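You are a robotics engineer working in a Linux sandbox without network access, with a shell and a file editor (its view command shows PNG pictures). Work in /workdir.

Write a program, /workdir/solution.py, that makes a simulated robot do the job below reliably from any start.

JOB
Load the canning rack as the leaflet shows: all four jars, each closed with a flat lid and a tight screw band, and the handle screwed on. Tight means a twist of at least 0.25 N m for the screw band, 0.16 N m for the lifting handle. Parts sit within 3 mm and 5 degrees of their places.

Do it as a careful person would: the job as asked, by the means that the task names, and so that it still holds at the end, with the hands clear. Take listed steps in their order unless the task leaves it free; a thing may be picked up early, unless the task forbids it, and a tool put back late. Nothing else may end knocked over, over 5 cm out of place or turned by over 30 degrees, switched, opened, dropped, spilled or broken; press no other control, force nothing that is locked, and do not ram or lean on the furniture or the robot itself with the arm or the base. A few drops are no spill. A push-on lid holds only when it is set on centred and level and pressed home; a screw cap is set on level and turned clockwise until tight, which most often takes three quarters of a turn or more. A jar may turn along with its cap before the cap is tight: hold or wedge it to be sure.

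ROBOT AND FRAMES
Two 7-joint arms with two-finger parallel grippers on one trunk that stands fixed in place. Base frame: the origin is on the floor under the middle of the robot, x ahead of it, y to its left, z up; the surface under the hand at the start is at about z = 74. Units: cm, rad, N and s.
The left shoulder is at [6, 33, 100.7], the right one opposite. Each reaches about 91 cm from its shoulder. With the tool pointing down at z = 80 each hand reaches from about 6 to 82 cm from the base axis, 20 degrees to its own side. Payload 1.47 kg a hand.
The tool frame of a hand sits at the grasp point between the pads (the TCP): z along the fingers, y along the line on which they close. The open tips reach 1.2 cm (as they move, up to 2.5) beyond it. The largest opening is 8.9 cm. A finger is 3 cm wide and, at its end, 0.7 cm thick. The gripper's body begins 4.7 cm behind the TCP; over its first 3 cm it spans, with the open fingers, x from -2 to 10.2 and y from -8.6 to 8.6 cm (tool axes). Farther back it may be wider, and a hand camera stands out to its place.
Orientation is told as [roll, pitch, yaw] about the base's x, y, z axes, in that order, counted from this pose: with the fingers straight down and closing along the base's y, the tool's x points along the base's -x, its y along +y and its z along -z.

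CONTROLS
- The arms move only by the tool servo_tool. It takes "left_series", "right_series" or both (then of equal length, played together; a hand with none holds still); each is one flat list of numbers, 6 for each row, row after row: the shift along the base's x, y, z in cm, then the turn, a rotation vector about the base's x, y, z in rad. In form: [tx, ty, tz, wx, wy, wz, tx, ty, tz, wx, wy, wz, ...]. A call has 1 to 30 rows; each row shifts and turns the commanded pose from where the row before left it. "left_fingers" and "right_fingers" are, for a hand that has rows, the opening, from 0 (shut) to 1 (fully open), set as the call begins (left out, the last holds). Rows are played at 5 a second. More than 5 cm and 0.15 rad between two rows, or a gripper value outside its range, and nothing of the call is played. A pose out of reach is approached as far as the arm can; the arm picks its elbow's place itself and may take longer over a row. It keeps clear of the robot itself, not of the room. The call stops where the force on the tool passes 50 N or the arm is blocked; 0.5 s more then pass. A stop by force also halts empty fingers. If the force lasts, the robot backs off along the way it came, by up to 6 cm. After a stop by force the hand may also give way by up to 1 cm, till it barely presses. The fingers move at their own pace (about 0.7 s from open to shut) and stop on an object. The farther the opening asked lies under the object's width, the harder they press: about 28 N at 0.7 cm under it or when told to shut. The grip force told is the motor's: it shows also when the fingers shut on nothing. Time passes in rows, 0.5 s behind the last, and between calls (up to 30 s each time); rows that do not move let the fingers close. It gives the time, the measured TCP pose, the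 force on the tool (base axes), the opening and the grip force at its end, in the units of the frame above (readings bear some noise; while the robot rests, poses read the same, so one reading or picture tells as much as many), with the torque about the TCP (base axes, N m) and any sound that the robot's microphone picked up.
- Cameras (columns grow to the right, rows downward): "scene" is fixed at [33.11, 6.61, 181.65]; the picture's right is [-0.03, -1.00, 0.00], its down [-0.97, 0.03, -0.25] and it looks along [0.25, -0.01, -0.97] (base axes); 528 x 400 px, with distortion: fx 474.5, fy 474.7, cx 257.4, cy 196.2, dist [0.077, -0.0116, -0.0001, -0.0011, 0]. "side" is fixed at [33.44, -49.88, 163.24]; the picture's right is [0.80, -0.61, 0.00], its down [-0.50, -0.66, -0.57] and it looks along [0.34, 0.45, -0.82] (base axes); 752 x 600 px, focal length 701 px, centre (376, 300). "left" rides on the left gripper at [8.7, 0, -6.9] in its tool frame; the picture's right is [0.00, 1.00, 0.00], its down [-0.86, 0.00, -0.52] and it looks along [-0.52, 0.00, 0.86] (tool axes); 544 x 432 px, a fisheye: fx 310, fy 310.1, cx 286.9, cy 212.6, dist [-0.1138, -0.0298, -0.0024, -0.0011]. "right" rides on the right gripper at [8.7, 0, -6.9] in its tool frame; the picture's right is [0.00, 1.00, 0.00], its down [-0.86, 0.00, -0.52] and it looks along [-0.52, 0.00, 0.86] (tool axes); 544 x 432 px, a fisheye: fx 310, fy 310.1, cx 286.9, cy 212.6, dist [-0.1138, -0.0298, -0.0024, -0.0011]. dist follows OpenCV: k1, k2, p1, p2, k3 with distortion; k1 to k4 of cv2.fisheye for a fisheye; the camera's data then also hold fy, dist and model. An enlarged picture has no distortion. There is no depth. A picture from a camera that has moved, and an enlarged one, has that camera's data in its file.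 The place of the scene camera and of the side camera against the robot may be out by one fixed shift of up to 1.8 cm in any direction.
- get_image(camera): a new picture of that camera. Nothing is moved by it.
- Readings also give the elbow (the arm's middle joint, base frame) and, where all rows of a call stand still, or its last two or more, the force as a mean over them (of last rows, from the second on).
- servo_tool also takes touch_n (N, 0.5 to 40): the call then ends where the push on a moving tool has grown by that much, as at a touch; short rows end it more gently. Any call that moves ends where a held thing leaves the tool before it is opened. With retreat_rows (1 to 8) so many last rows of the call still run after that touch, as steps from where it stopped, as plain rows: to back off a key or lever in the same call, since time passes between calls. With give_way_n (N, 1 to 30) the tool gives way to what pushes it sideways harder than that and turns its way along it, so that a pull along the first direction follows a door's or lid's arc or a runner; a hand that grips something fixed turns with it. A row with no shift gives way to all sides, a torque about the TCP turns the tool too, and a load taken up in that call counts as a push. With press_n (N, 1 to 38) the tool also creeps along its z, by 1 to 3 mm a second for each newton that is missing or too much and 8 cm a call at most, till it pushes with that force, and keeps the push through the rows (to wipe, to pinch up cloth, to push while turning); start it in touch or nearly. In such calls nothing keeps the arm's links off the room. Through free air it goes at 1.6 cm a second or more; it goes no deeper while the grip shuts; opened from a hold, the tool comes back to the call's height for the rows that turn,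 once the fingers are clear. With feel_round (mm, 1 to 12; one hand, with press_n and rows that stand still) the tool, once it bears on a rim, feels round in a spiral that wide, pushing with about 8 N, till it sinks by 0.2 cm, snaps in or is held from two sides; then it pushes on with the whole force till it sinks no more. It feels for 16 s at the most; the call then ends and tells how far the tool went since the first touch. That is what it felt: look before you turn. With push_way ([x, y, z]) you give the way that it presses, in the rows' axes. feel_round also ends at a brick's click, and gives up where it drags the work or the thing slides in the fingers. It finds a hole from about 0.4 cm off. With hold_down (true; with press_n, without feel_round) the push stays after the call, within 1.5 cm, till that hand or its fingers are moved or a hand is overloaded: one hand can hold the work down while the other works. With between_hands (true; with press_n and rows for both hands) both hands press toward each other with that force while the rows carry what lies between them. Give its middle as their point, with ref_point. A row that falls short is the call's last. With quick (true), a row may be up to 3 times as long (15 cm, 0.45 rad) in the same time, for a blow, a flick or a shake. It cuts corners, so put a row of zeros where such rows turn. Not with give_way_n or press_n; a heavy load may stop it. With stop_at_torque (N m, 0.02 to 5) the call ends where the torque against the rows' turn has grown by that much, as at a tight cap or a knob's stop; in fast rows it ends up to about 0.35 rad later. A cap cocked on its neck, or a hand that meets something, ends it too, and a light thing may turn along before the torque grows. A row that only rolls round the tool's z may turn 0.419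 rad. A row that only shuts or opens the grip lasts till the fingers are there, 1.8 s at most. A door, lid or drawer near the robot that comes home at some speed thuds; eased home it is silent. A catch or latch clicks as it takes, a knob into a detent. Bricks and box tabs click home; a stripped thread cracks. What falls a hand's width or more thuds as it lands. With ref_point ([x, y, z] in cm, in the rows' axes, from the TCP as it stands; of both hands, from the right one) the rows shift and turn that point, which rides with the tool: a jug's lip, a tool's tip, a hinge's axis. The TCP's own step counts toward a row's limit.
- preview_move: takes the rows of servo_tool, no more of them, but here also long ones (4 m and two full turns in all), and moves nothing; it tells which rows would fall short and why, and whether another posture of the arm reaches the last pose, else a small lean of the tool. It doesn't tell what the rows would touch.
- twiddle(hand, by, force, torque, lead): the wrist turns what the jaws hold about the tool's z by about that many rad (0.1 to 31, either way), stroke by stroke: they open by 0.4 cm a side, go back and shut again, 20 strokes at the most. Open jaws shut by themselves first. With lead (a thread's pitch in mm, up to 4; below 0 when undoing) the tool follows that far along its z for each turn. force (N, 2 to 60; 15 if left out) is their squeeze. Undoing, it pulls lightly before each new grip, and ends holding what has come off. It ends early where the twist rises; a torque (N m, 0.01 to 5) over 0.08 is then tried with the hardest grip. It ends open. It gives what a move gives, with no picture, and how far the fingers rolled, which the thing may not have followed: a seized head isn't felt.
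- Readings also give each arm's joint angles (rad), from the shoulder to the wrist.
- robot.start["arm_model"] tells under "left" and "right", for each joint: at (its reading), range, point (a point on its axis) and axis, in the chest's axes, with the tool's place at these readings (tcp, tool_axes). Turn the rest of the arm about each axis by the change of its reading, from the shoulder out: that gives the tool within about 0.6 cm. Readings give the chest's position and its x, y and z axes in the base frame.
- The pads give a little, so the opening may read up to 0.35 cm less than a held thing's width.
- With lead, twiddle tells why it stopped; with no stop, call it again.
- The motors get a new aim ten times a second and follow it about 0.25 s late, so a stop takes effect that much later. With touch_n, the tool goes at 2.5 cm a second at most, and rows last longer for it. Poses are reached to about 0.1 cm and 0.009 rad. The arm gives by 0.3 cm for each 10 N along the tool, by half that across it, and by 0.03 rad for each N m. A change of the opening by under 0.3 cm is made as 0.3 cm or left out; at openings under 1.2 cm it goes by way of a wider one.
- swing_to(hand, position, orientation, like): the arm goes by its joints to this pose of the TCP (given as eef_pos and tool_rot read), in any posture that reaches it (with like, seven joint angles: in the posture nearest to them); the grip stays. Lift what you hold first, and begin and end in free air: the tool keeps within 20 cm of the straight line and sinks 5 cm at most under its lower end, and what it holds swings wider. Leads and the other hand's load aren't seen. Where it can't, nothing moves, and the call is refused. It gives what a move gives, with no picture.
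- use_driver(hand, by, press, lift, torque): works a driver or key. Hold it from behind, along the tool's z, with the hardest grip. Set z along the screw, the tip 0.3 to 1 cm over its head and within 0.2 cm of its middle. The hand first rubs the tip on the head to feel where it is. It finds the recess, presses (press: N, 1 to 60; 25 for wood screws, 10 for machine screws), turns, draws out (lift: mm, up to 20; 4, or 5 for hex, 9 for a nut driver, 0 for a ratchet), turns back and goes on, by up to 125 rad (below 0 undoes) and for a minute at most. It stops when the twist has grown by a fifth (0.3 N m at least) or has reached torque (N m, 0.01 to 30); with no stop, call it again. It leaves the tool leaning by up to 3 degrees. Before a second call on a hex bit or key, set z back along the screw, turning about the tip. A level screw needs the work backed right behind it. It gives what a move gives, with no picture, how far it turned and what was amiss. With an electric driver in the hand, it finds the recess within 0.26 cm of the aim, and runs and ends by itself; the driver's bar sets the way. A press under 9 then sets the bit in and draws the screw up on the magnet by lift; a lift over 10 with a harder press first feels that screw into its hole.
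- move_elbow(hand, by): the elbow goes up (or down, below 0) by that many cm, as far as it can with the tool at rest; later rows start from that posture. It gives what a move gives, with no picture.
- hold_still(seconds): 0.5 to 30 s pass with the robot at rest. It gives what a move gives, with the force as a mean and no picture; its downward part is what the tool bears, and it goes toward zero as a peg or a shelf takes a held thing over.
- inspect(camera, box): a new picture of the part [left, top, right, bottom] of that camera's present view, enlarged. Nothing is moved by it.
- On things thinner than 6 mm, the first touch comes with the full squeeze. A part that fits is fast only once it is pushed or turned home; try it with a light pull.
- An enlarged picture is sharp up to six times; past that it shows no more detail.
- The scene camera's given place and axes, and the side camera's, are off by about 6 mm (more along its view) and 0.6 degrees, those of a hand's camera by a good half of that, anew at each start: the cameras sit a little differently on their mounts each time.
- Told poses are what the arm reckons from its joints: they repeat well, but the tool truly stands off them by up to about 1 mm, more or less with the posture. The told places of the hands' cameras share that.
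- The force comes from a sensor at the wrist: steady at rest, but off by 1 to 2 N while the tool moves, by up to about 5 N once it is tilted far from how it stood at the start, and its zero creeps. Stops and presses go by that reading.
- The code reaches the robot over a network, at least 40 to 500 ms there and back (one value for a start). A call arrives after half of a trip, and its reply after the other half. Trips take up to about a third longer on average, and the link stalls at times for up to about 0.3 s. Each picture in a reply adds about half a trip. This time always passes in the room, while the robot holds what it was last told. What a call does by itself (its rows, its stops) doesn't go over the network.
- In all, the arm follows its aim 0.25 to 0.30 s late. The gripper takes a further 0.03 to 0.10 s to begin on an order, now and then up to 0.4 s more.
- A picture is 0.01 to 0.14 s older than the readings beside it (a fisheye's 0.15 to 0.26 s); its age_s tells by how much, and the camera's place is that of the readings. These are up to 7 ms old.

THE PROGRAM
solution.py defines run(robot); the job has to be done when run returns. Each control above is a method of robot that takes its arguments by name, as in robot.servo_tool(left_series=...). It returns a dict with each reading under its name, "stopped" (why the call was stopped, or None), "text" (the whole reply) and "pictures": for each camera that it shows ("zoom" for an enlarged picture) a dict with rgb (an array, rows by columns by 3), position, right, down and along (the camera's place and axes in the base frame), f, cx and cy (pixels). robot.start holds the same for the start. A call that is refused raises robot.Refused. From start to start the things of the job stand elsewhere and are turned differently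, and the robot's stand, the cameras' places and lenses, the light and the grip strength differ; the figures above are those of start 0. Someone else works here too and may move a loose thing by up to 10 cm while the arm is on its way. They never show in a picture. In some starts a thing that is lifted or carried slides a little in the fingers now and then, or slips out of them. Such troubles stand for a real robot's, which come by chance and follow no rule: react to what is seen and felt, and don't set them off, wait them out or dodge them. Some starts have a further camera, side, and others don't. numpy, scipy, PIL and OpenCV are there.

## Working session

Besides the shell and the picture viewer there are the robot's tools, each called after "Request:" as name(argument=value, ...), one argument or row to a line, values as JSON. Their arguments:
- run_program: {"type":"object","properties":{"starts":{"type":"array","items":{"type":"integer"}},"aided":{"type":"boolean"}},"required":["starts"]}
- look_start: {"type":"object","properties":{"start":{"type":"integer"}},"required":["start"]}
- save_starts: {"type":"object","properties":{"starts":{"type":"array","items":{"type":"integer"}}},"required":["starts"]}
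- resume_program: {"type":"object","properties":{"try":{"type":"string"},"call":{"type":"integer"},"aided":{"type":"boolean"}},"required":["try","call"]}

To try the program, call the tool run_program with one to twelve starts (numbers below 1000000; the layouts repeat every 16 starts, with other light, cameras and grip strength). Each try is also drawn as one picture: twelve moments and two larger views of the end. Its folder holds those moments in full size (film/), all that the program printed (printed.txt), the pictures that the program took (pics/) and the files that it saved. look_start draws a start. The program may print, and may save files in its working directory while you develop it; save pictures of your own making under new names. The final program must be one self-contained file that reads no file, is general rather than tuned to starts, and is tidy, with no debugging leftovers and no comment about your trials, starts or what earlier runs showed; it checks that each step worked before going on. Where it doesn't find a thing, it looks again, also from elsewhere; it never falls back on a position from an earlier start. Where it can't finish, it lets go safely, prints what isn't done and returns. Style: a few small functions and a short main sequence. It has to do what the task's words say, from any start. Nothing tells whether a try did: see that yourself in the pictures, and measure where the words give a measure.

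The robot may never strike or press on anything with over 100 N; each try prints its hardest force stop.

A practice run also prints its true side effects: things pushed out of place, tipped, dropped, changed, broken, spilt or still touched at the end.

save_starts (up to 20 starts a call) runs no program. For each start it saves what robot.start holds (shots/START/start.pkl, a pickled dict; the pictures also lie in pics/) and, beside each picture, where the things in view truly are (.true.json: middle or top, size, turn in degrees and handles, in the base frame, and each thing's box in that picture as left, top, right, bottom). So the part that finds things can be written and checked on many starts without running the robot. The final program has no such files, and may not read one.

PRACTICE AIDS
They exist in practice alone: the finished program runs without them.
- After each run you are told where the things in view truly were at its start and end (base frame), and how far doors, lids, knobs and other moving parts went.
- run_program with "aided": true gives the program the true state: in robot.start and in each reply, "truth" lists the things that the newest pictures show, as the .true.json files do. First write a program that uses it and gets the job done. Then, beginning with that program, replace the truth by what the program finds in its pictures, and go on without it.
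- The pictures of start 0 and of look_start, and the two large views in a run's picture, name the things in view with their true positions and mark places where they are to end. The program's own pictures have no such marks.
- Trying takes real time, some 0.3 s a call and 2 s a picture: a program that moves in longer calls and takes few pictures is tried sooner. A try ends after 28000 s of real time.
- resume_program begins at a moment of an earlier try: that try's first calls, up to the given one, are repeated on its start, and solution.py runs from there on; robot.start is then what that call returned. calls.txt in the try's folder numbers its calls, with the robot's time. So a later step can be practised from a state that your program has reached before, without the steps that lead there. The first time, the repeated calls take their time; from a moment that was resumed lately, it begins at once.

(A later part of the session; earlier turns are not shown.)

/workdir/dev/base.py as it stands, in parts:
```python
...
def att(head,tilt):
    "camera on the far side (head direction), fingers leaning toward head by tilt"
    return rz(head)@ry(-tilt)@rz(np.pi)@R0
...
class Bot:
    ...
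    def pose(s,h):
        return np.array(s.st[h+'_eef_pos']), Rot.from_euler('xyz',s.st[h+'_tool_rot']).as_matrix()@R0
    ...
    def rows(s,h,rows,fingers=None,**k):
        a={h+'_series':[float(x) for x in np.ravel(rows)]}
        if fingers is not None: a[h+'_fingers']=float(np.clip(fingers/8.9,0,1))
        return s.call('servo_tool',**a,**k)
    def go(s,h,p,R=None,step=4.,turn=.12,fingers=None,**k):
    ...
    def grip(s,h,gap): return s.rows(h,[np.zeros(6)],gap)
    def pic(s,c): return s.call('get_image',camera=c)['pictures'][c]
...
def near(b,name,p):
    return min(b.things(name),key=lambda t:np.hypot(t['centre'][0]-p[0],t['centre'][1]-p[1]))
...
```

```bash
cd /workdir && ls . dev runs && cat dev/base.py dev/cam.py
```

```text
.:
dev
pics
runs
shots
solution.py
start0
v

dev:
base.py
cam.py
e1.py
e10.py
e2.py
e3.py
e4.py
e5.py
e6.py
e7.py
e8.py
e9.py
mont.py

runs:
002_start0
003_start0
004_start0
005_start0
006_start0
007_start0
008_start0
009_start0
010_start0
011_start0
012_start0
013_start0
import numpy as np, cv2, pickle, time
from scipy.spatial.transform import Rotation as Rot
np.set_printoptions(precision=3, suppress=True, linewidth=200)
R0=np.diag([-1.,1,-1])
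SH={'left':np.array([6,33,100.7]),'right':np.array([6,-33,100.7])}
def rz(a): return Rot.from_rotvec([0,0,a]).as_matrix()
def ry(a): return Rot.from_rotvec([0,a,0]).as_matrix()
def att(head,tilt):
    "camera on the far side (head direction), fingers leaning toward head by tilt"
    return rz(head)@ry(-tilt)@rz(np.pi)@R0
def head_to(h,p): return np.arctan2(p[1]-SH[h][1],p[0]-SH[h][0])
class Bot:
    def __init__(s,robot):
        s.r=robot; s.st=dict(robot.start); s.truth=robot.start.get('truth')
    def call(s,name,**k):
        r=getattr(s.r,name)(**k); s.st.update(r)
        if r.get('truth'): s.truth=r['truth']
        return r
    def pose(s,h):
        return np.array(s.st[h+'_eef_pos']), Rot.from_euler('xyz',s.st[h+'_tool_rot']).as_matrix()@R0
    def show(s,h,tag=''):
        t=s.st; print(tag,'t',t['t'],h,t[h+'_eef_pos'],t[h+'_tool_rot'],'F',t[h+'_ft_force'],'T',t[h+'_wrist_torque'],'gap',t[h+'_finger_gap'],t[h+'_grip_force'],'stop',(t['stopped'] or '')[:70])
    def rows(s,h,rows,fingers=None,**k):
        a={h+'_series':[float(x) for x in np.ravel(rows)]}
        if fingers is not None: a[h+'_fingers']=float(np.clip(fingers/8.9,0,1))
        return s.call('servo_tool',**a,**k)
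    def go(s,h,p,R=None,step=4.,turn=.12,fingers=None,**k):
        p0,Ra=s.pose(h); R=Ra if R is None else R
        d=np.array(p)-p0; w=Rot.from_matrix(R@Ra.T).as_rotvec()
        n=int(max(1,np.ceil(np.linalg.norm(d)/step),np.ceil(np.linalg.norm(w)/turn)))
        row=np.r_[d,w]/n
        while n>0:
            r=s.rows(h,[row]*min(n,30),fingers,**k); n-=30
            if r['stopped']: break
        return r
    def grip(s,h,gap): return s.rows(h,[np.zeros(6)],gap)
    def pic(s,c): return s.call('get_image',camera=c)['pictures'][c]
    def things(s,name): return [t for t in s.truth if t['name']==name]
    def tell(s,*names):
        T=s.truth['things'] if isinstance(s.truth,dict) else s.truth
        for t in T:
            if any(n in t['name'] for n in names): print('   ',{k:v for k,v in t.items() if k not in('box','size')})
def ext(g): return float(np.interp(g,[0,3,4.5,5.4,7,8.9],[2.45,2.46,2.33,2.2,1.85,1.2]))
def drop(g,t): return ext(g)*np.cos(t)+1.5*abs(np.sin(t))
def near(b,name,p):
    return min(b.things(name),key=lambda t:np.hypot(t['centre'][0]-p[0],t['centre'][1]-p[1]))
def say(b,name,p,h='left'):
    b.pic(h); t=near(b,name,p); print('   ',name,t['centre'],t['yaw'],t['tilt'],t['foot_top_z']); return t
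import numpy as np, cv2
def axes(p): return np.array([p['right'],p['down'],p['along']],float)
def proj(p,X):
    Q=(np.asarray(X,float)-p['position'])@axes(p).T
    x,y,z=Q[...,0],Q[...,1],Q[...,2]
    m=p.get('model')
    if m=='fisheye':
        r=np.hypot(x,y)+1e-12; t=np.arctan2(r,z); k=p['dist']; t2=t*t
        s=t*(1+t2*(k[0]+t2*(k[1]+t2*(k[2]+t2*k[3]))))/r; u,v=x*s,y*s
    else:
        u,v=x/z,y/z
        if m:
            k=p['dist']; r2=u*u+v*v; s=1+r2*(k[0]+r2*(k[1]+r2*k[4]))
            u,v=u*s+2*k[2]*u*v+k[3]*(r2+2*u*u), v*s+k[2]*(r2+2*v*v)+2*k[3]*u*v
    return np.stack([p['f']*u+p['cx'],p.get('fy',p['f'])*v+p['cy']],-1)
def ortho(p,c,half,res,yaw=0):
    g=np.arange(-half,half+1e-9,res); a,b=np.meshgrid(g,-g)
    X=np.stack([c[0]+a*np.cos(yaw)-b*np.sin(yaw),c[1]+a*np.sin(yaw)+b*np.cos(yaw),np.full_like(a,c[2])],-1)
    uv=proj(p,X).astype(np.float32)
    return cv2.remap(p['rgb'],uv[...,0],uv[...,1],cv2.INTER_CUBIC)
```

View /workdir/start0/pics/000_scene.png

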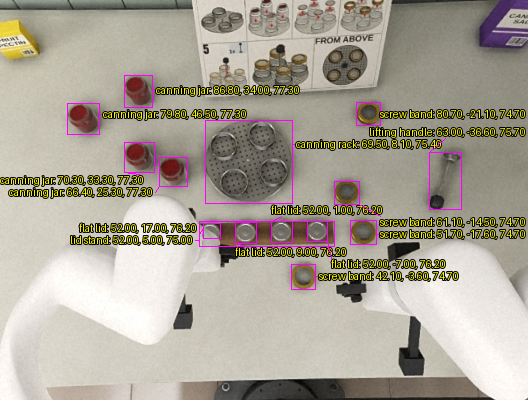

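View /workdir/start0/pics/000_side.png

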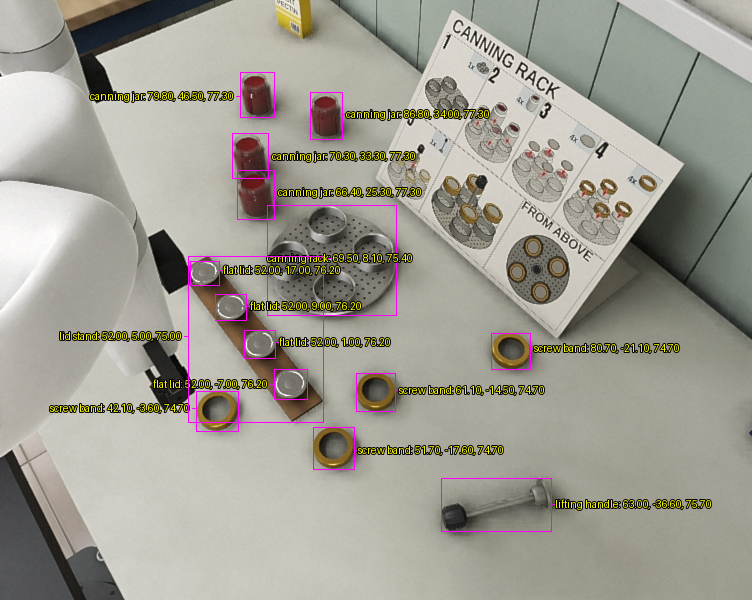

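```bash
cd /workdir && cat dev/e9.py | head -40; tail -5 runs/011_start0/calls.txt | cut -c1-200; python3 - <<'E'
import json,glob,numpy as np
for s in range(16):
    T={}
    for f in glob.glob(f'shots/{s}/pics/*.true.json'):
        d=json.load(open(f)); d=d['things'] if isinstance(d,dict) else d
        for t in d: T[(t['name'],tuple(t['centre']))]=t
    out={}
    for (n,c),t in T.items(): out.setdefault(n,[]).append((round(c[0]),round(c[1]))+((round(t['yaw']),) if n in('canning rack','lifting handle','lid stand','leaflet') else ()))
    print(s,*[f"{n.split()[-1]}:{out.get(n)}" for n in('canning rack','lid stand','canning jar','screw band','lifting handle','leaflet')])
E
```

```text
def rel(b,h,K,tag=''):
    b.pic(h); t=near(b,'canning jar',K);u=near(b,'screw band',K); s=b.st
    print(tag,'tcp',s[h+'_eef_pos'],s[h+'_tool_rot'],'| band',u['centre'],u['yaw'],'jar',t['centre'],t['yaw'],t['tilt'],'rel',(u['yaw']-t['yaw'])%360,'rack',near(b,'canning rack',K)['centre'][:2],near(b,'canning rack',K)['yaw'],(s['stopped'] or ''))
    return np.array(u['centre'])
def run(robot):
    b=Bot(robot); h='left'; K=np.array([63.8,11.3,0])
    b.grip(h,6.5); b.go(h,[63.78,11.17,85],att(-1.0,0))
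    for N,F,d in [(10,0,(0,1)),(10,6,(0,1)),(10,12,(0,1)),(15,12,(0,1)),(15,18,(0,1)),(10,12,(1,0)),(5,8,(0,1))]:
        K=rel(b,h,K,f'=== N{N} F{F} {d}')
        b.grip(h,6.5); b.go(h,[K[0],K[1]-.13,83.0],att(0.4,0)); b.grip(h,0)
        w=np.array([F*d[0],F*d[1],-N],float); P=np.linalg.norm(w); kw=dict(press_n=float(P),push_way=list(w/P))
        b.rows(h,[np.zeros(6)]*10,**kw); rel(b,h,K,'pressed')
        for i in range(12):
            r=b.rows(h,[[0,0,0,0,0,-.03]]*2,**kw); print('   ',b.st[h+'_ft_force'],b.st[h+'_wrist_torque'],b.st[h+'_finger_gap'],r['stopped'] or '')
        rel(b,h,K,'turned')
        b.grip(h,6.5)
    rel(b,h,K)
156 192.4 s servo_tool
157 192.6 s get_image
158 194.3 s servo_tool
159 194.5 s get_image
160 195.5 s servo_tool
0 rack:[(70, 8, 105)] stand:[(52, 5, -90)] jar:[(70, 33), (66, 25), (80, 46), (87, 34)] band:[(61, -14), (81, -21), (42, -4), (52, -18)] handle:[(63, -37, 157)] leaflet:None
1 rack:[(72, -5, 100)] stand:[(50, -8, -95)] jar:[(60, 13), (73, 34), (61, 25), (81, 12)] band:[(62, -26), (61, -36), (76, -25), (79, -38)] handle:[(64, -42, 55)] leaflet:None
2 rack:[(71, 2, 174)] stand:[(51, 7, -91)] jar:[(88, 30), (62, 19), (78, 26), (56, 28)] band:[(76, -23), (66, -24), (60, -14), (55, -41)] handle:[(45, -20, -160)] leaflet:None
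3 rack:[(68, 5, 4)] stand:[(48, 0, -90)] jar:[(38, -6), (69, 24), (81, 28), (57, 21)] band:[(90, -35), (52, -21), (72, -18), (74, -27)] handle:[(59, -39, 3)] leaflet:None
4 rack:[(73, -14, -92)] stand:[(48, -6, -108)] jar:[(73, 2), (62, 31), (64, 12), (46, 16)] band:[(58, -46), (64, -32), (74, -30), (90, -40)] handle:[(47, -36, -46)] leaflet:None
5 rack:[(70, -7, -2)] stand:[(50, -5, -90)] jar:[(60, 16), (65, 29), (39, -6), (75, 17)] band:[(56, -36), (66, -31), (79, -29), (55, -27)] handle:[(80, -45, 102)] leaflet:None
6 rack:[(69, 5, 12)] stand:[(52, 0, -90)] jar:[(44, 4), (70, 28), (84, 28), (60, 25)] band:[(70, -24), (62, -40), (69, -12), (85, -34)] handle:[(80, -42, -9)] leaflet:None
7 rack:[(71, 4, 176)] stand:[(54, -4, -95)] jar:[(42, 19), (78, 31), (55, 21), (66, 27)] band:[(71, -28), (56, -26), (75, -16), (91, -37)] handle:[(53, -39, 40)] leaflet:None
8 rack:[(70, -6, -82)] stand:[(52, -15, -92)] jar:[(66, 11), (56, 23), (86, 21), (76, 18)] band:[(76, -24), (87, -41), (43, -8), (59, -35)] handle:[(68, -28, -104)] leaflet:None
9 rack:[(70, -4, -173)] stand:[(53, -2, -90)] jar:[(72, 32), (83, 23), (72, 21), (56, 27)] band:[(38, -13), (62, -48), (89, -35), (69, -36)] handle:[(79, -25, -15)] leaflet:None
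10 rack:[(70, 14, 157)] stand:[(51, 10, -91)] jar:[(43, 20), (74, 32), (60, 32), (83, 38)] band:[(82, -32), (53, -13), (69, -37), (57, -34)] handle:[(68, -18, 59)] leaflet:None
11 rack:[(73, -10, 122)] stand:[(49, -8, -89)] jar:[(40, -6), (55, 14), (68, 13), (80, 13)] band:[(62, -30), (67, -38), (74, -49), (80, -37)] handle:[(40, -35, 53)] leaflet:None
12 rack:[(70, -4, -66)] stand:[(52, 0, -90)] jar:[(47, 21), (61, 38), (74, 42), (60, 17)] band:[(44, -1), (82, -29), (81, -39), (56, -44)] handle:[(63, -30, -116)] leaflet:None
13 rack:[(74, -12, 72)] stand:[(57, -10, -90)] jar:[(60, 28), (71, 20), (80, 13), (45, 8)] band:[(50, -16), (76, -36), (62, -50), (88, -36)] handle:[(54, -37, -76)] leaflet:None
14 rack:[(67, 3, -88)] stand:[(47, 9, -73)] jar:[(80, 25), (62, 20), (71, 24), (69, 36)] band:[(49, -29), (78, -12), (84, -23), (62, -28)] handle:[(65, -18, -170)] leaflet:None
15 rack:[(73, 8, 98)] stand:[(55, 16, -84)] jar:[(77, 37), (65, 25), (60, 40), (43, 23)] band:[(41, 10), (70, -33), (60, -9), (86, -21)] handle:[(46, -8, -25)] leaflet:None
```

```bash
cd /workdir && cat > dev/e11.py <<'E'
def rel(b,h,K,tag=''):
    b.pic(h); t=near(b,'canning jar',K);u=near(b,'screw band',K); s=b.st
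    print(tag,'tcp',s[h+'_eef_pos'],s[h+'_tool_rot'],'| band',u['centre'],u['yaw'],'jar',t['centre'],t['yaw'],t['tilt'],'rel',(u['yaw']-t['yaw'])%360,'rack',near(b,'canning rack',K)['centre'],near(b,'canning rack',K)['yaw'],near(b,'canning rack',K)['tilt'],(s['stopped'] or ''))
    return np.array(u['centre'])
def run(robot):
    b=Bot(robot); h='left'; K=np.array([63.8,11.3,0])
    b.grip(h,6.5); b.go(h,[63.78,11.17,85],att(-1.0,0))
    K=rel(b,h,K,'start')
    b.go(h,[K[0],K[1]-.13,83.0],att(0.0,0)); b.grip(h,0)
    kw=dict(press_n=8.)
    b.rows(h,[np.zeros(6)]*6,**kw); rel(b,h,K,'pressed')
    p,R=b.pose(h)
    # lean toward -y (rack centre side) about x axis, pivot at the jar's bottom edge
    piv=np.array([K[0],K[1]-2.0,75.5])
    for i in range(9):
        p,R=b.pose(h)
        r=b.rows(h,[[0,0,0,.03,0,0],[0]*6,[0]*6],ref_point=list(piv-p),**kw); print('   ',b.st[h+'_ft_force'],b.st[h+'_wrist_torque'],b.st[h+'_finger_gap'],r['stopped'] or '')
        rel(b,h,K,'lean')
    for i in range(10):
        p,R=b.pose(h)
        r=b.rows(h,[np.r_[0,0,0,R[:,2]*.03]]*2,**kw); print('   ',b.st[h+'_ft_force'],b.st[h+'_wrist_torque'],np.dot(b.st[h+'_wrist_torque'],R[:,2]),b.st[h+'_finger_gap'],r['stopped'] or '')
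    rel(b,h,K,'turned')
    b.grip(h,6.5); rel(b,h,K)
E
cat dev/base.py dev/e11.py > solution.py
```

```text
(no output)
```

Request:
resume_program(
  try="011_start0",
  call=103,
  aided=true,
)

```text
start 0: the program ran to its end; ended at 166 s after 38 calls; force stops 0; side effects: none; picture: runs/014_start0/film.png
truly, at the start (base frame, cm): canning rack middle [69.5, 8.1, 75.4], turned 105.0 degrees; canning jar middle [70.3, 33.3, 77.3], turned -16.0 degrees; flat lid middle [52.0, 17.0, 76.2], turned -90.0 degrees; canning jar middle [66.4, 25.3, 77.3], turned -177.0 degrees; flat lid middle [52.0, 9.0, 76.2], turned -90.0 degrees; canning jar middle [79.8, 46.5, 77.3], turned 151.0 degrees; flat lid middle [52.0, 1.0, 76.2], turned -90.0 degrees; canning jar middle [86.8, 34.0, 77.3], turned 166.0 degrees; flat lid middle [52.0, -7.0, 76.2], turned -90.0 degrees; screw band middle [61.1, -14.5, 74.7], turned -176.0 degrees; screw band middle [80.7, -21.1, 74.7], turned -177.0 degrees; screw band middle [42.1, -3.6, 74.7], turned 98.0 degrees; screw band middle [51.7, -17.6, 74.7], turned 9.0 degrees; lifting handle middle [63.0, -36.6, 75.7], turned 157.0 degrees; lid stand middle [52.0, 5.0, 75.0], turned -90.0 degrees
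truly, at the end (base frame, cm): canning rack middle [69.5, 7.2, 75.4], turned 100.0 degrees; canning jar middle [70.3, 33.3, 77.3], turned -16.0 degrees; flat lid middle [64.0, 9.9, 81.9], turned 164.0 degrees; canning jar middle [64.1, 10.6, 78.7], turned 90.0 degrees; flat lid middle [52.0, 9.0, 76.2], turned -90.0 degrees; canning jar middle [79.8, 46.5, 77.3], turned 151.0 degrees; flat lid middle [52.0, 1.0, 76.2], turned -90.0 degrees; canning jar middle [86.8, 34.0, 77.3], turned 166.0 degrees; flat lid middle [52.0, -7.0, 76.2], turned -90.0 degrees; screw band middle [61.1, -14.5, 74.7], turned -176.0 degrees; screw band middle [80.7, -21.1, 74.7], turned -177.0 degrees; screw band middle [64.1, 9.9, 81.6], turned -43.0 degrees; screw band middle [51.7, -17.6, 74.7], turned 9.0 degrees; lifting handle middle [63.0, -36.6, 75.7], turned 157.0 degrees; lid stand middle [52.0, 5.0, 75.0], turned -90.0 degrees; leaflet middle [96.5, -2.3, 87.3], turned -88.0 degrees
] -9.0 jar [63.9, 11.2, 78.3] 118.0 2 rel 233.0 rack [69.5, 8.0, 75.4] 105.0 0 
    [-2.6, 4.1, 9.0] [-0.01, 0.08, 0.01] 5.28 
lean tcp [64.08, 10.71, 83.09] [-0.089, -0.001, -3.138] | band [63.9, 11.0, 81.4] -9.0 jar [63.9, 11.2, 78.4] 118.0 4 rel 233.0 rack [69.5, 8.0, 75.4] 105.0 0 
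    [-1.9, 3.1, 8.7] [-0.01, 0.05, 0.0] 5.28 
lean tcp [64.07, 10.51, 83.16] [-0.116, 0.003, -3.135] | band [63.9, 10.8, 81.4] -9.0 jar [63.9, 11.1, 78.4] 118.0 6 rel 233.0 rack [69.5, 8.0, 75.4] 105.0 0 
    [-1.7, 3.7, 8.6] [0.01, 0.07, 0.0] 5.28 
lean tcp [64.1, 10.3, 83.2] [-0.15, 0.003, -3.138] | band [64.0, 10.7, 81.5] -9.0 jar [63.9, 11.1, 78.5] 118.0 8 rel 233.0 rack [69.5, 8.0, 75.4] 105.0 0 
    [-1.8, 3.8, 10.1] [0.1, 0.04, 0.02] 5.28 
lean tcp [64.17, 10.1, 83.23] [-0.18, 0.005, -3.14] | band [64.0, 10.5, 81.5] -9.0 jar [63.9, 11.0, 78.6] 118.0 10 rel 233.0 rack [69.5, 8.0, 75.4] 105.0 0 
    [-1.5, 4.3, 8.7] [0.07, 0.05, 0.03] 5.28 
lean tcp [64.18, 9.9, 83.27] [-0.211, 0.002, -3.136] | band [64.0, 10.4, 81.6] -8.0 jar [63.9, 10.9, 78.6] 119.0 11 rel 233.0 rack [69.5, 8.0, 75.4] 105.0 0 
    [-2.4, 5.0, 10.6] [-0.07, 0.05, 0.09] 5.28 
lean tcp [64.19, 9.74, 83.3] [-0.236, 0.0, -3.138] | band [64.0, 10.2, 81.6] -8.0 jar [63.9, 10.9, 78.7] 119.0 13 rel 233.0 rack [69.5, 8.0, 75.4] 105.0 0 
    [-1.0, 4.5, 9.5] [-0.11, 0.01, 0.1] 5.28 
lean tcp [64.21, 9.48, 83.29] [-0.265, 0.005, -3.135] | band [64.0, 10.0, 81.6] -8.0 jar [63.9, 10.7, 78.7] 119.0 14 rel 233.0 rack [69.6, 7.9, 75.4] 105.0 0 
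    [-1.2, 4.5, 9.1] [-0.28, -0.08, 0.23] -0.243790960095268 5.28 
    [-0.2, 4.0, 8.7] [-0.22, -0.15, 0.22] -0.2530700193223545 5.28 
    [-0.7, 3.4, 10.4] [-0.16, -0.11, 0.25] -0.2716867489341567 5.28 
    [0.2, 2.3, 9.6] [-0.16, -0.13, 0.25] -0.27607247559117315 5.28 
    [0.6, 1.5, 8.4] [-0.06, -0.16, 0.02] -0.06156828373251658 5.28 
    [0.5, 1.1, 9.3] [0.07, -0.11, 0.02] -0.04760076486478565 5.28 
    [0.2, 0.8, 8.4] [-0.04, -0.15, 0.02] -0.05980096936317272 5.28 
    [0.3, 1.6, 8.9] [-0.07, -0.1, 0.15] -0.17179609393716996 5.28 
    [-0.5, 1.5, 9.3] [-0.04, -0.19, 0.26] -0.30180725922510654 5.28 
    [1.1, 0.8, 8.3] [-0.03, -0.11, 0.26] -0.28006342410566176 5.28 
turned tcp [64.17, 9.23, 83.24] [-0.23, -0.138, 2.573] | band [64.1, 9.9, 81.6] -43.0 jar [64.1, 10.5, 78.7] 90.0 13 rel 227.0 rack [69.5, 7.2, 75.4] 100.0 0 
 tcp [64.17, 9.24, 83.24] [-0.229, -0.136, 2.569] | band [64.1, 9.9, 81.6] -43.0 jar [64.1, 10.6, 78.7] 90.0 12 rel 227.0 rack [69.5, 7.2, 75.4] 100.0 0
```

```bash
cd /workdir && python3 - <<'E'
import pickle,json,glob,numpy as np
np.set_printoptions(precision=3,suppress=True,linewidth=200)
for s in range(16):
    st=pickle.load(open(f'shots/{s}/start.pkl','rb'))
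    z={}
    for f in glob.glob(f'shots/{s}/pics/*.true.json'):
        d=json.load(open(f)); d=d['things'] if isinstance(d,dict) else d
        for t in d: z[t['name']]=(t['centre'],t['size'])
    print(s,st['chest position'],np.array(st['chest axes'])[0],st['left_eef_pos'],st['right_eef_pos'],list(st['pictures']),z['canning jar'][0][2],z['canning jar'][1],z['canning rack'][1],z['lifting handle'][1], [k for k in z if k not in('canning jar','canning rack','flat lid','screw band','lifting handle','lid stand')])
st=pickle.load(open('shots/0/start.pkl','rb'))
print(st.keys())
for h in('left','right'):
    print(h,st['arm_model'][h])
E
cat /tmp/d.py | head -70
```

```text
0 [0.01, 0.0, 100.69] [ 1. -0.  0.] [43.04, 16.93, 104.63] [36.98, -12.86, 108.38] ['scene', 'right', 'left', 'side'] 77.3 [5.6, 5.6, 6.6] [20.4, 20.4, 2.9] [3.8, 3.8, 13.3] []
1 [-0.0, -0.01, 100.71] [ 1. -0.  0.] [43.85, 14.87, 105.41] [40.22, -22.77, 103.88] ['scene', 'right', 'left', 'side'] 77.3 [5.6, 5.6, 6.6] [20.4, 20.4, 2.9] [3.8, 3.8, 13.3] []
2 [0.0, 0.0, 100.71] [ 1. -0.  0.] [43.01, 17.04, 101.1] [39.31, -24.4, 109.06] ['scene', 'right', 'left', 'side'] 77.3 [5.6, 5.6, 6.6] [20.4, 20.4, 2.9] [3.8, 3.8, 13.3] []
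3 [0.0, 0.01, 100.69] [ 1. -0.  0.] [49.22, 20.77, 99.83] [50.1, -26.17, 98.63] ['scene', 'right', 'left', 'side'] 77.3 [5.6, 5.6, 6.6] [20.4, 20.4, 2.9] [3.8, 3.8, 13.3] []
4 [-0.0, 0.01, 100.69] [ 1. -0.  0.] [49.32, 9.5, 103.62] [45.47, -31.0, 102.41] ['scene', 'right', 'left', 'side'] 77.3 [5.6, 5.6, 6.6] [20.4, 20.4, 2.9] [3.8, 3.8, 13.3] []
5 [0.01, -0.01, 100.7] [ 1. -0.  0.] [45.6, 7.83, 101.04] [46.0, -27.12, 100.81] ['scene', 'right', 'left', 'side'] 77.3 [5.6, 5.6, 6.6] [20.4, 20.4, 2.9] [3.8, 3.8, 13.3] []
6 [0.0, 0.01, 100.68] [ 1. -0.  0.] [37.02, 12.73, 107.41] [40.91, -21.52, 109.09] ['scene', 'right', 'left', 'side'] 77.3 [5.6, 5.6, 6.6] [20.4, 20.4, 2.9] [3.8, 3.8, 13.3] []
7 [-0.01, -0.01, 100.71] [ 1. -0.  0.] [44.74, 11.81, 102.19] [42.76, -17.64, 101.14] ['scene', 'right', 'left', 'side'] 77.3 [5.6, 5.6, 6.6] [20.4, 20.4, 2.9] [3.8, 3.8, 13.3] []
8 [-0.01, 0.01, 100.7] [ 1. -0.  0.] [38.29, 8.08, 106.52] [40.94, -21.59, 104.31] ['scene', 'right', 'left', 'side'] 77.3 [5.6, 5.6, 6.6] [20.4, 20.4, 2.9] [3.8, 3.8, 13.3] []
9 [-0.0, 0.0, 100.69] [ 1. -0.  0.] [44.08, 14.11, 106.48] [48.81, -29.51, 102.36] ['scene', 'right', 'left', 'side'] 77.3 [5.6, 5.6, 6.6] [20.4, 20.4, 2.9] [3.8, 3.8, 13.3] []
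10 [-0.01, 0.02, 100.68] [ 1. -0.  0.] [43.07, 16.94, 102.79] [43.45, -15.88, 102.9] ['scene', 'right', 'left', 'side'] 77.3 [5.6, 5.6, 6.6] [20.4, 20.4, 2.9] [3.8, 3.8, 13.3] []
11 [-0.02, 0.01, 100.68] [ 1. -0.  0.] [38.76, 5.48, 108.39] [44.95, -34.2, 104.39] ['scene', 'right', 'left', 'side'] 77.3 [5.6, 5.6, 6.6] [20.4, 20.4, 2.9] [3.8, 3.8, 13.3] []
12 [0.0, 0.02, 100.7] [ 1. -0.  0.] [44.71, 11.91, 104.18] [42.66, -17.9, 106.88] ['scene', 'right', 'left', 'side'] 77.3 [5.6, 5.6, 6.6] [20.4, 20.4, 2.9] [3.8, 3.8, 13.3] []
13 [-0.01, -0.0, 100.7] [ 1. -0.  0.] [45.49, 8.6, 99.29] [40.74, -22.0, 109.02] ['scene', 'right', 'left', 'side'] 77.3 [5.6, 5.6, 6.6] [20.4, 20.4, 2.9] [3.8, 3.8, 13.3] []
14 [-0.0, -0.02, 100.7] [ 1. -0.  0.] [44.42, 13.02, 98.3] [41.78, -19.88, 104.89] ['scene', 'right', 'left', 'side'] 77.3 [5.6, 5.6, 6.6] [20.4, 20.4, 2.9] [3.8, 3.8, 13.3] []
15 [0.0, -0.03, 100.71] [ 1. -0.  0.] [41.5, 20.5, 105.9] [37.78, -10.19, 106.9] ['scene', 'right', 'left', 'side'] 77.3 [5.6, 5.6, 6.6] [20.4, 20.4, 2.9] [3.8, 3.8, 13.3] []
dict_keys(['stopped', 'text', 't', 'left_eef_pos', 'left_tool_rot', 'left_ft_force', 'left_wrist_torque', 'left_finger_gap', 'left_grip_force', 'left_joint angles', 'left_elbow', 'right_eef_pos', 'right_tool_rot', 'right_ft_force', 'right_wrist_torque', 'right_finger_gap', 'right_grip_force', 'right_joint angles', 'right_elbow', 'chest position', 'chest axes', 'pictures', 'arm_model'])
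left {'at': [0.69464, -0.26512, -0.24853, 2.07939, -0.07156, 1.32017, -2.66791], 'range': [[-3.05433, 3.05433], [-2.02458, 2.05949], [-3.05433, 3.05433], [-0.05236, 3.15905], [-3.05433, 3.05433], [-1.65806, 3.10669], [-3.05433, 3.05433]], 'point': [[6.0, 33.0, 0.0], [6.0, 33.0, 0.0], [0.1, 37.91, 28.28], [4.7, 35.76, 29.61], [36.21, 20.3, 28.6], [36.21, 20.3, 28.6], [43.0, 16.88, 18.9]], 'axis': [[0.0, 0.0, -1.0], [0.6401, 0.7683, 0.0], [0.2013, -0.1677, -0.9651], [0.438, 0.8966, -0.0645], [-0.8633, 0.4396, 0.2481], [0.4549, 0.8906, 0.0049], [-0.0021, -0.0044, 1.0]], 'slides': [False, False, False, False, False, False, False], 'tcp': [43.03, 16.95, 3.92], 'tool_axes': [[-1.0, -0.0015, -0.0021], [-0.0016, 1.0, 0.0044], [0.0021, 0.0044, -1.0]]}
right {'at': [1.05575, -0.40369, -0.38153, 2.07031, -0.14748, 1.4481, -2.42269], 'range': [[-3.05433, 3.05433], [-2.02458, 2.05949], [-3.05433, 3.05433], [-0.05236, 3.15905], [-3.05433, 3.05433], [-1.65806, 3.10669], [-3.05433, 3.05433]], 'point': [[6.0, -33.0, 0.0], [6.0, -33.0, 0.0], [0.33, -43.02, 26.94], [4.24, -40.08, 28.86], [31.24, -17.9, 32.35], [31.24, -17.9, 32.35], [36.96, -12.87, 22.66]], 'axis': [[0.0, 0.0, 1.0], [-0.8703, 0.4925, 0.0], [-0.1935, -0.3419, 0.9196], [-0.6392, 0.755, 0.1463], [0.7461, 0.6549, -0.1204], [-0.6597, 0.7516, 0.0003], [0.0014, 0.0016, -1.0]], 'slides': [False, False, False, False, False, False, False], 'tcp': [36.98, -12.85, 7.68], 'tool_axes': [[-1.0, -0.0015, -0.0014], [-0.0015, 1.0, 0.0016], [0.0014, 0.0016, -1.0]]}
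import sys; sys.path.insert(0,'dev')
from cam import *; import pickle
from scipy.spatial.transform import Rotation as Rot
from scipy.optimize import least_squares
from scipy.ndimage import maximum_filter
np.set_printoptions(precision=4,suppress=True,linewidth=200)
L=pickle.load(open('runs/005_start0/views.pkl','rb'))
C=np.array([69.5,8.1,74.4]); yaw=np.radians(105); res=.04
def rz(a): return Rot.from_rotvec([0,0,a]).as_matrix()
obs=[]
for v in L:
    p=v['pic']; o=ortho(p,C,11,res,yaw); g=np.log(o.mean(2).astype(np.float32)+10)
    k=np.zeros((25,25),np.float32); yy,xx=np.mgrid[-12:13,-12:13]; k[:]=-cv2.GaussianBlur((np.hypot(xx,yy)<5.7).astype(np.float32),(0,0),1.2)
    s=cv2.matchTemplate(g,k,cv2.TM_CCOEFF_NORMED); s=np.pad(s,12)
    ys,xs=np.nonzero((s==maximum_filter(s,15))&(s>.88))
    P=[]
    for y,x in zip(ys,xs):
        dx=.5*(s[y,x-1]-s[y,x+1])/(s[y,x-1]-2*s[y,x]+s[y,x+1]); dy=.5*(s[y-1,x]-s[y+1,x])/(s[y-1,x]-2*s[y,x]+s[y+1,x])
        P.append([(x+dx)*res-11,11-(y+dy)*res,0])
    P=np.array(P); ij=np.round(P[:,:2]/1.28)
    obs.append((p,ij,proj(p,C+P@rz(yaw).T))); print(len(P),p['rgb'].shape)
def corr(p,e):
    A=axes(p); q=dict(p); q['position']=p['position']+e[:3]@A; B=Rot.from_rotvec(e[3:6]).as_matrix().T@A
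    q['right'],q['down'],q['along']=B; return q
def f(x,obs):
    return np.concatenate([(proj(corr(p,x[:6]),x[6:9]+np.c_[ij*x[10],0*ij[:,0]]@rz(x[9]).T)-uv).ravel() for p,ij,uv in obs])
for ob in (obs,):
    r=least_squares(f,np.r_[np.zeros(6),C,yaw,1.28],loss='soft_l1',f_scale=.3,args=(ob,)); print(r.x,np.degrees(r.x[9]),np.sqrt(np.mean(r.fun**2)))
    for o in ob:
        e=f(r.x,[o]).reshape(-1,2); print('  ',e.mean(0),e.std(0))
pickle.dump(r.x,open('/tmp/cal0.pkl','wb'))
# per view pnp
for o in obs:
    g=lambda e: f(np.r_[e,r.x[6:]],[o]); rr=least_squares(g,r.x[:6],loss='soft_l1',f_scale=.3); print(rr.x,np.median(np.abs(rr.fun)))
```

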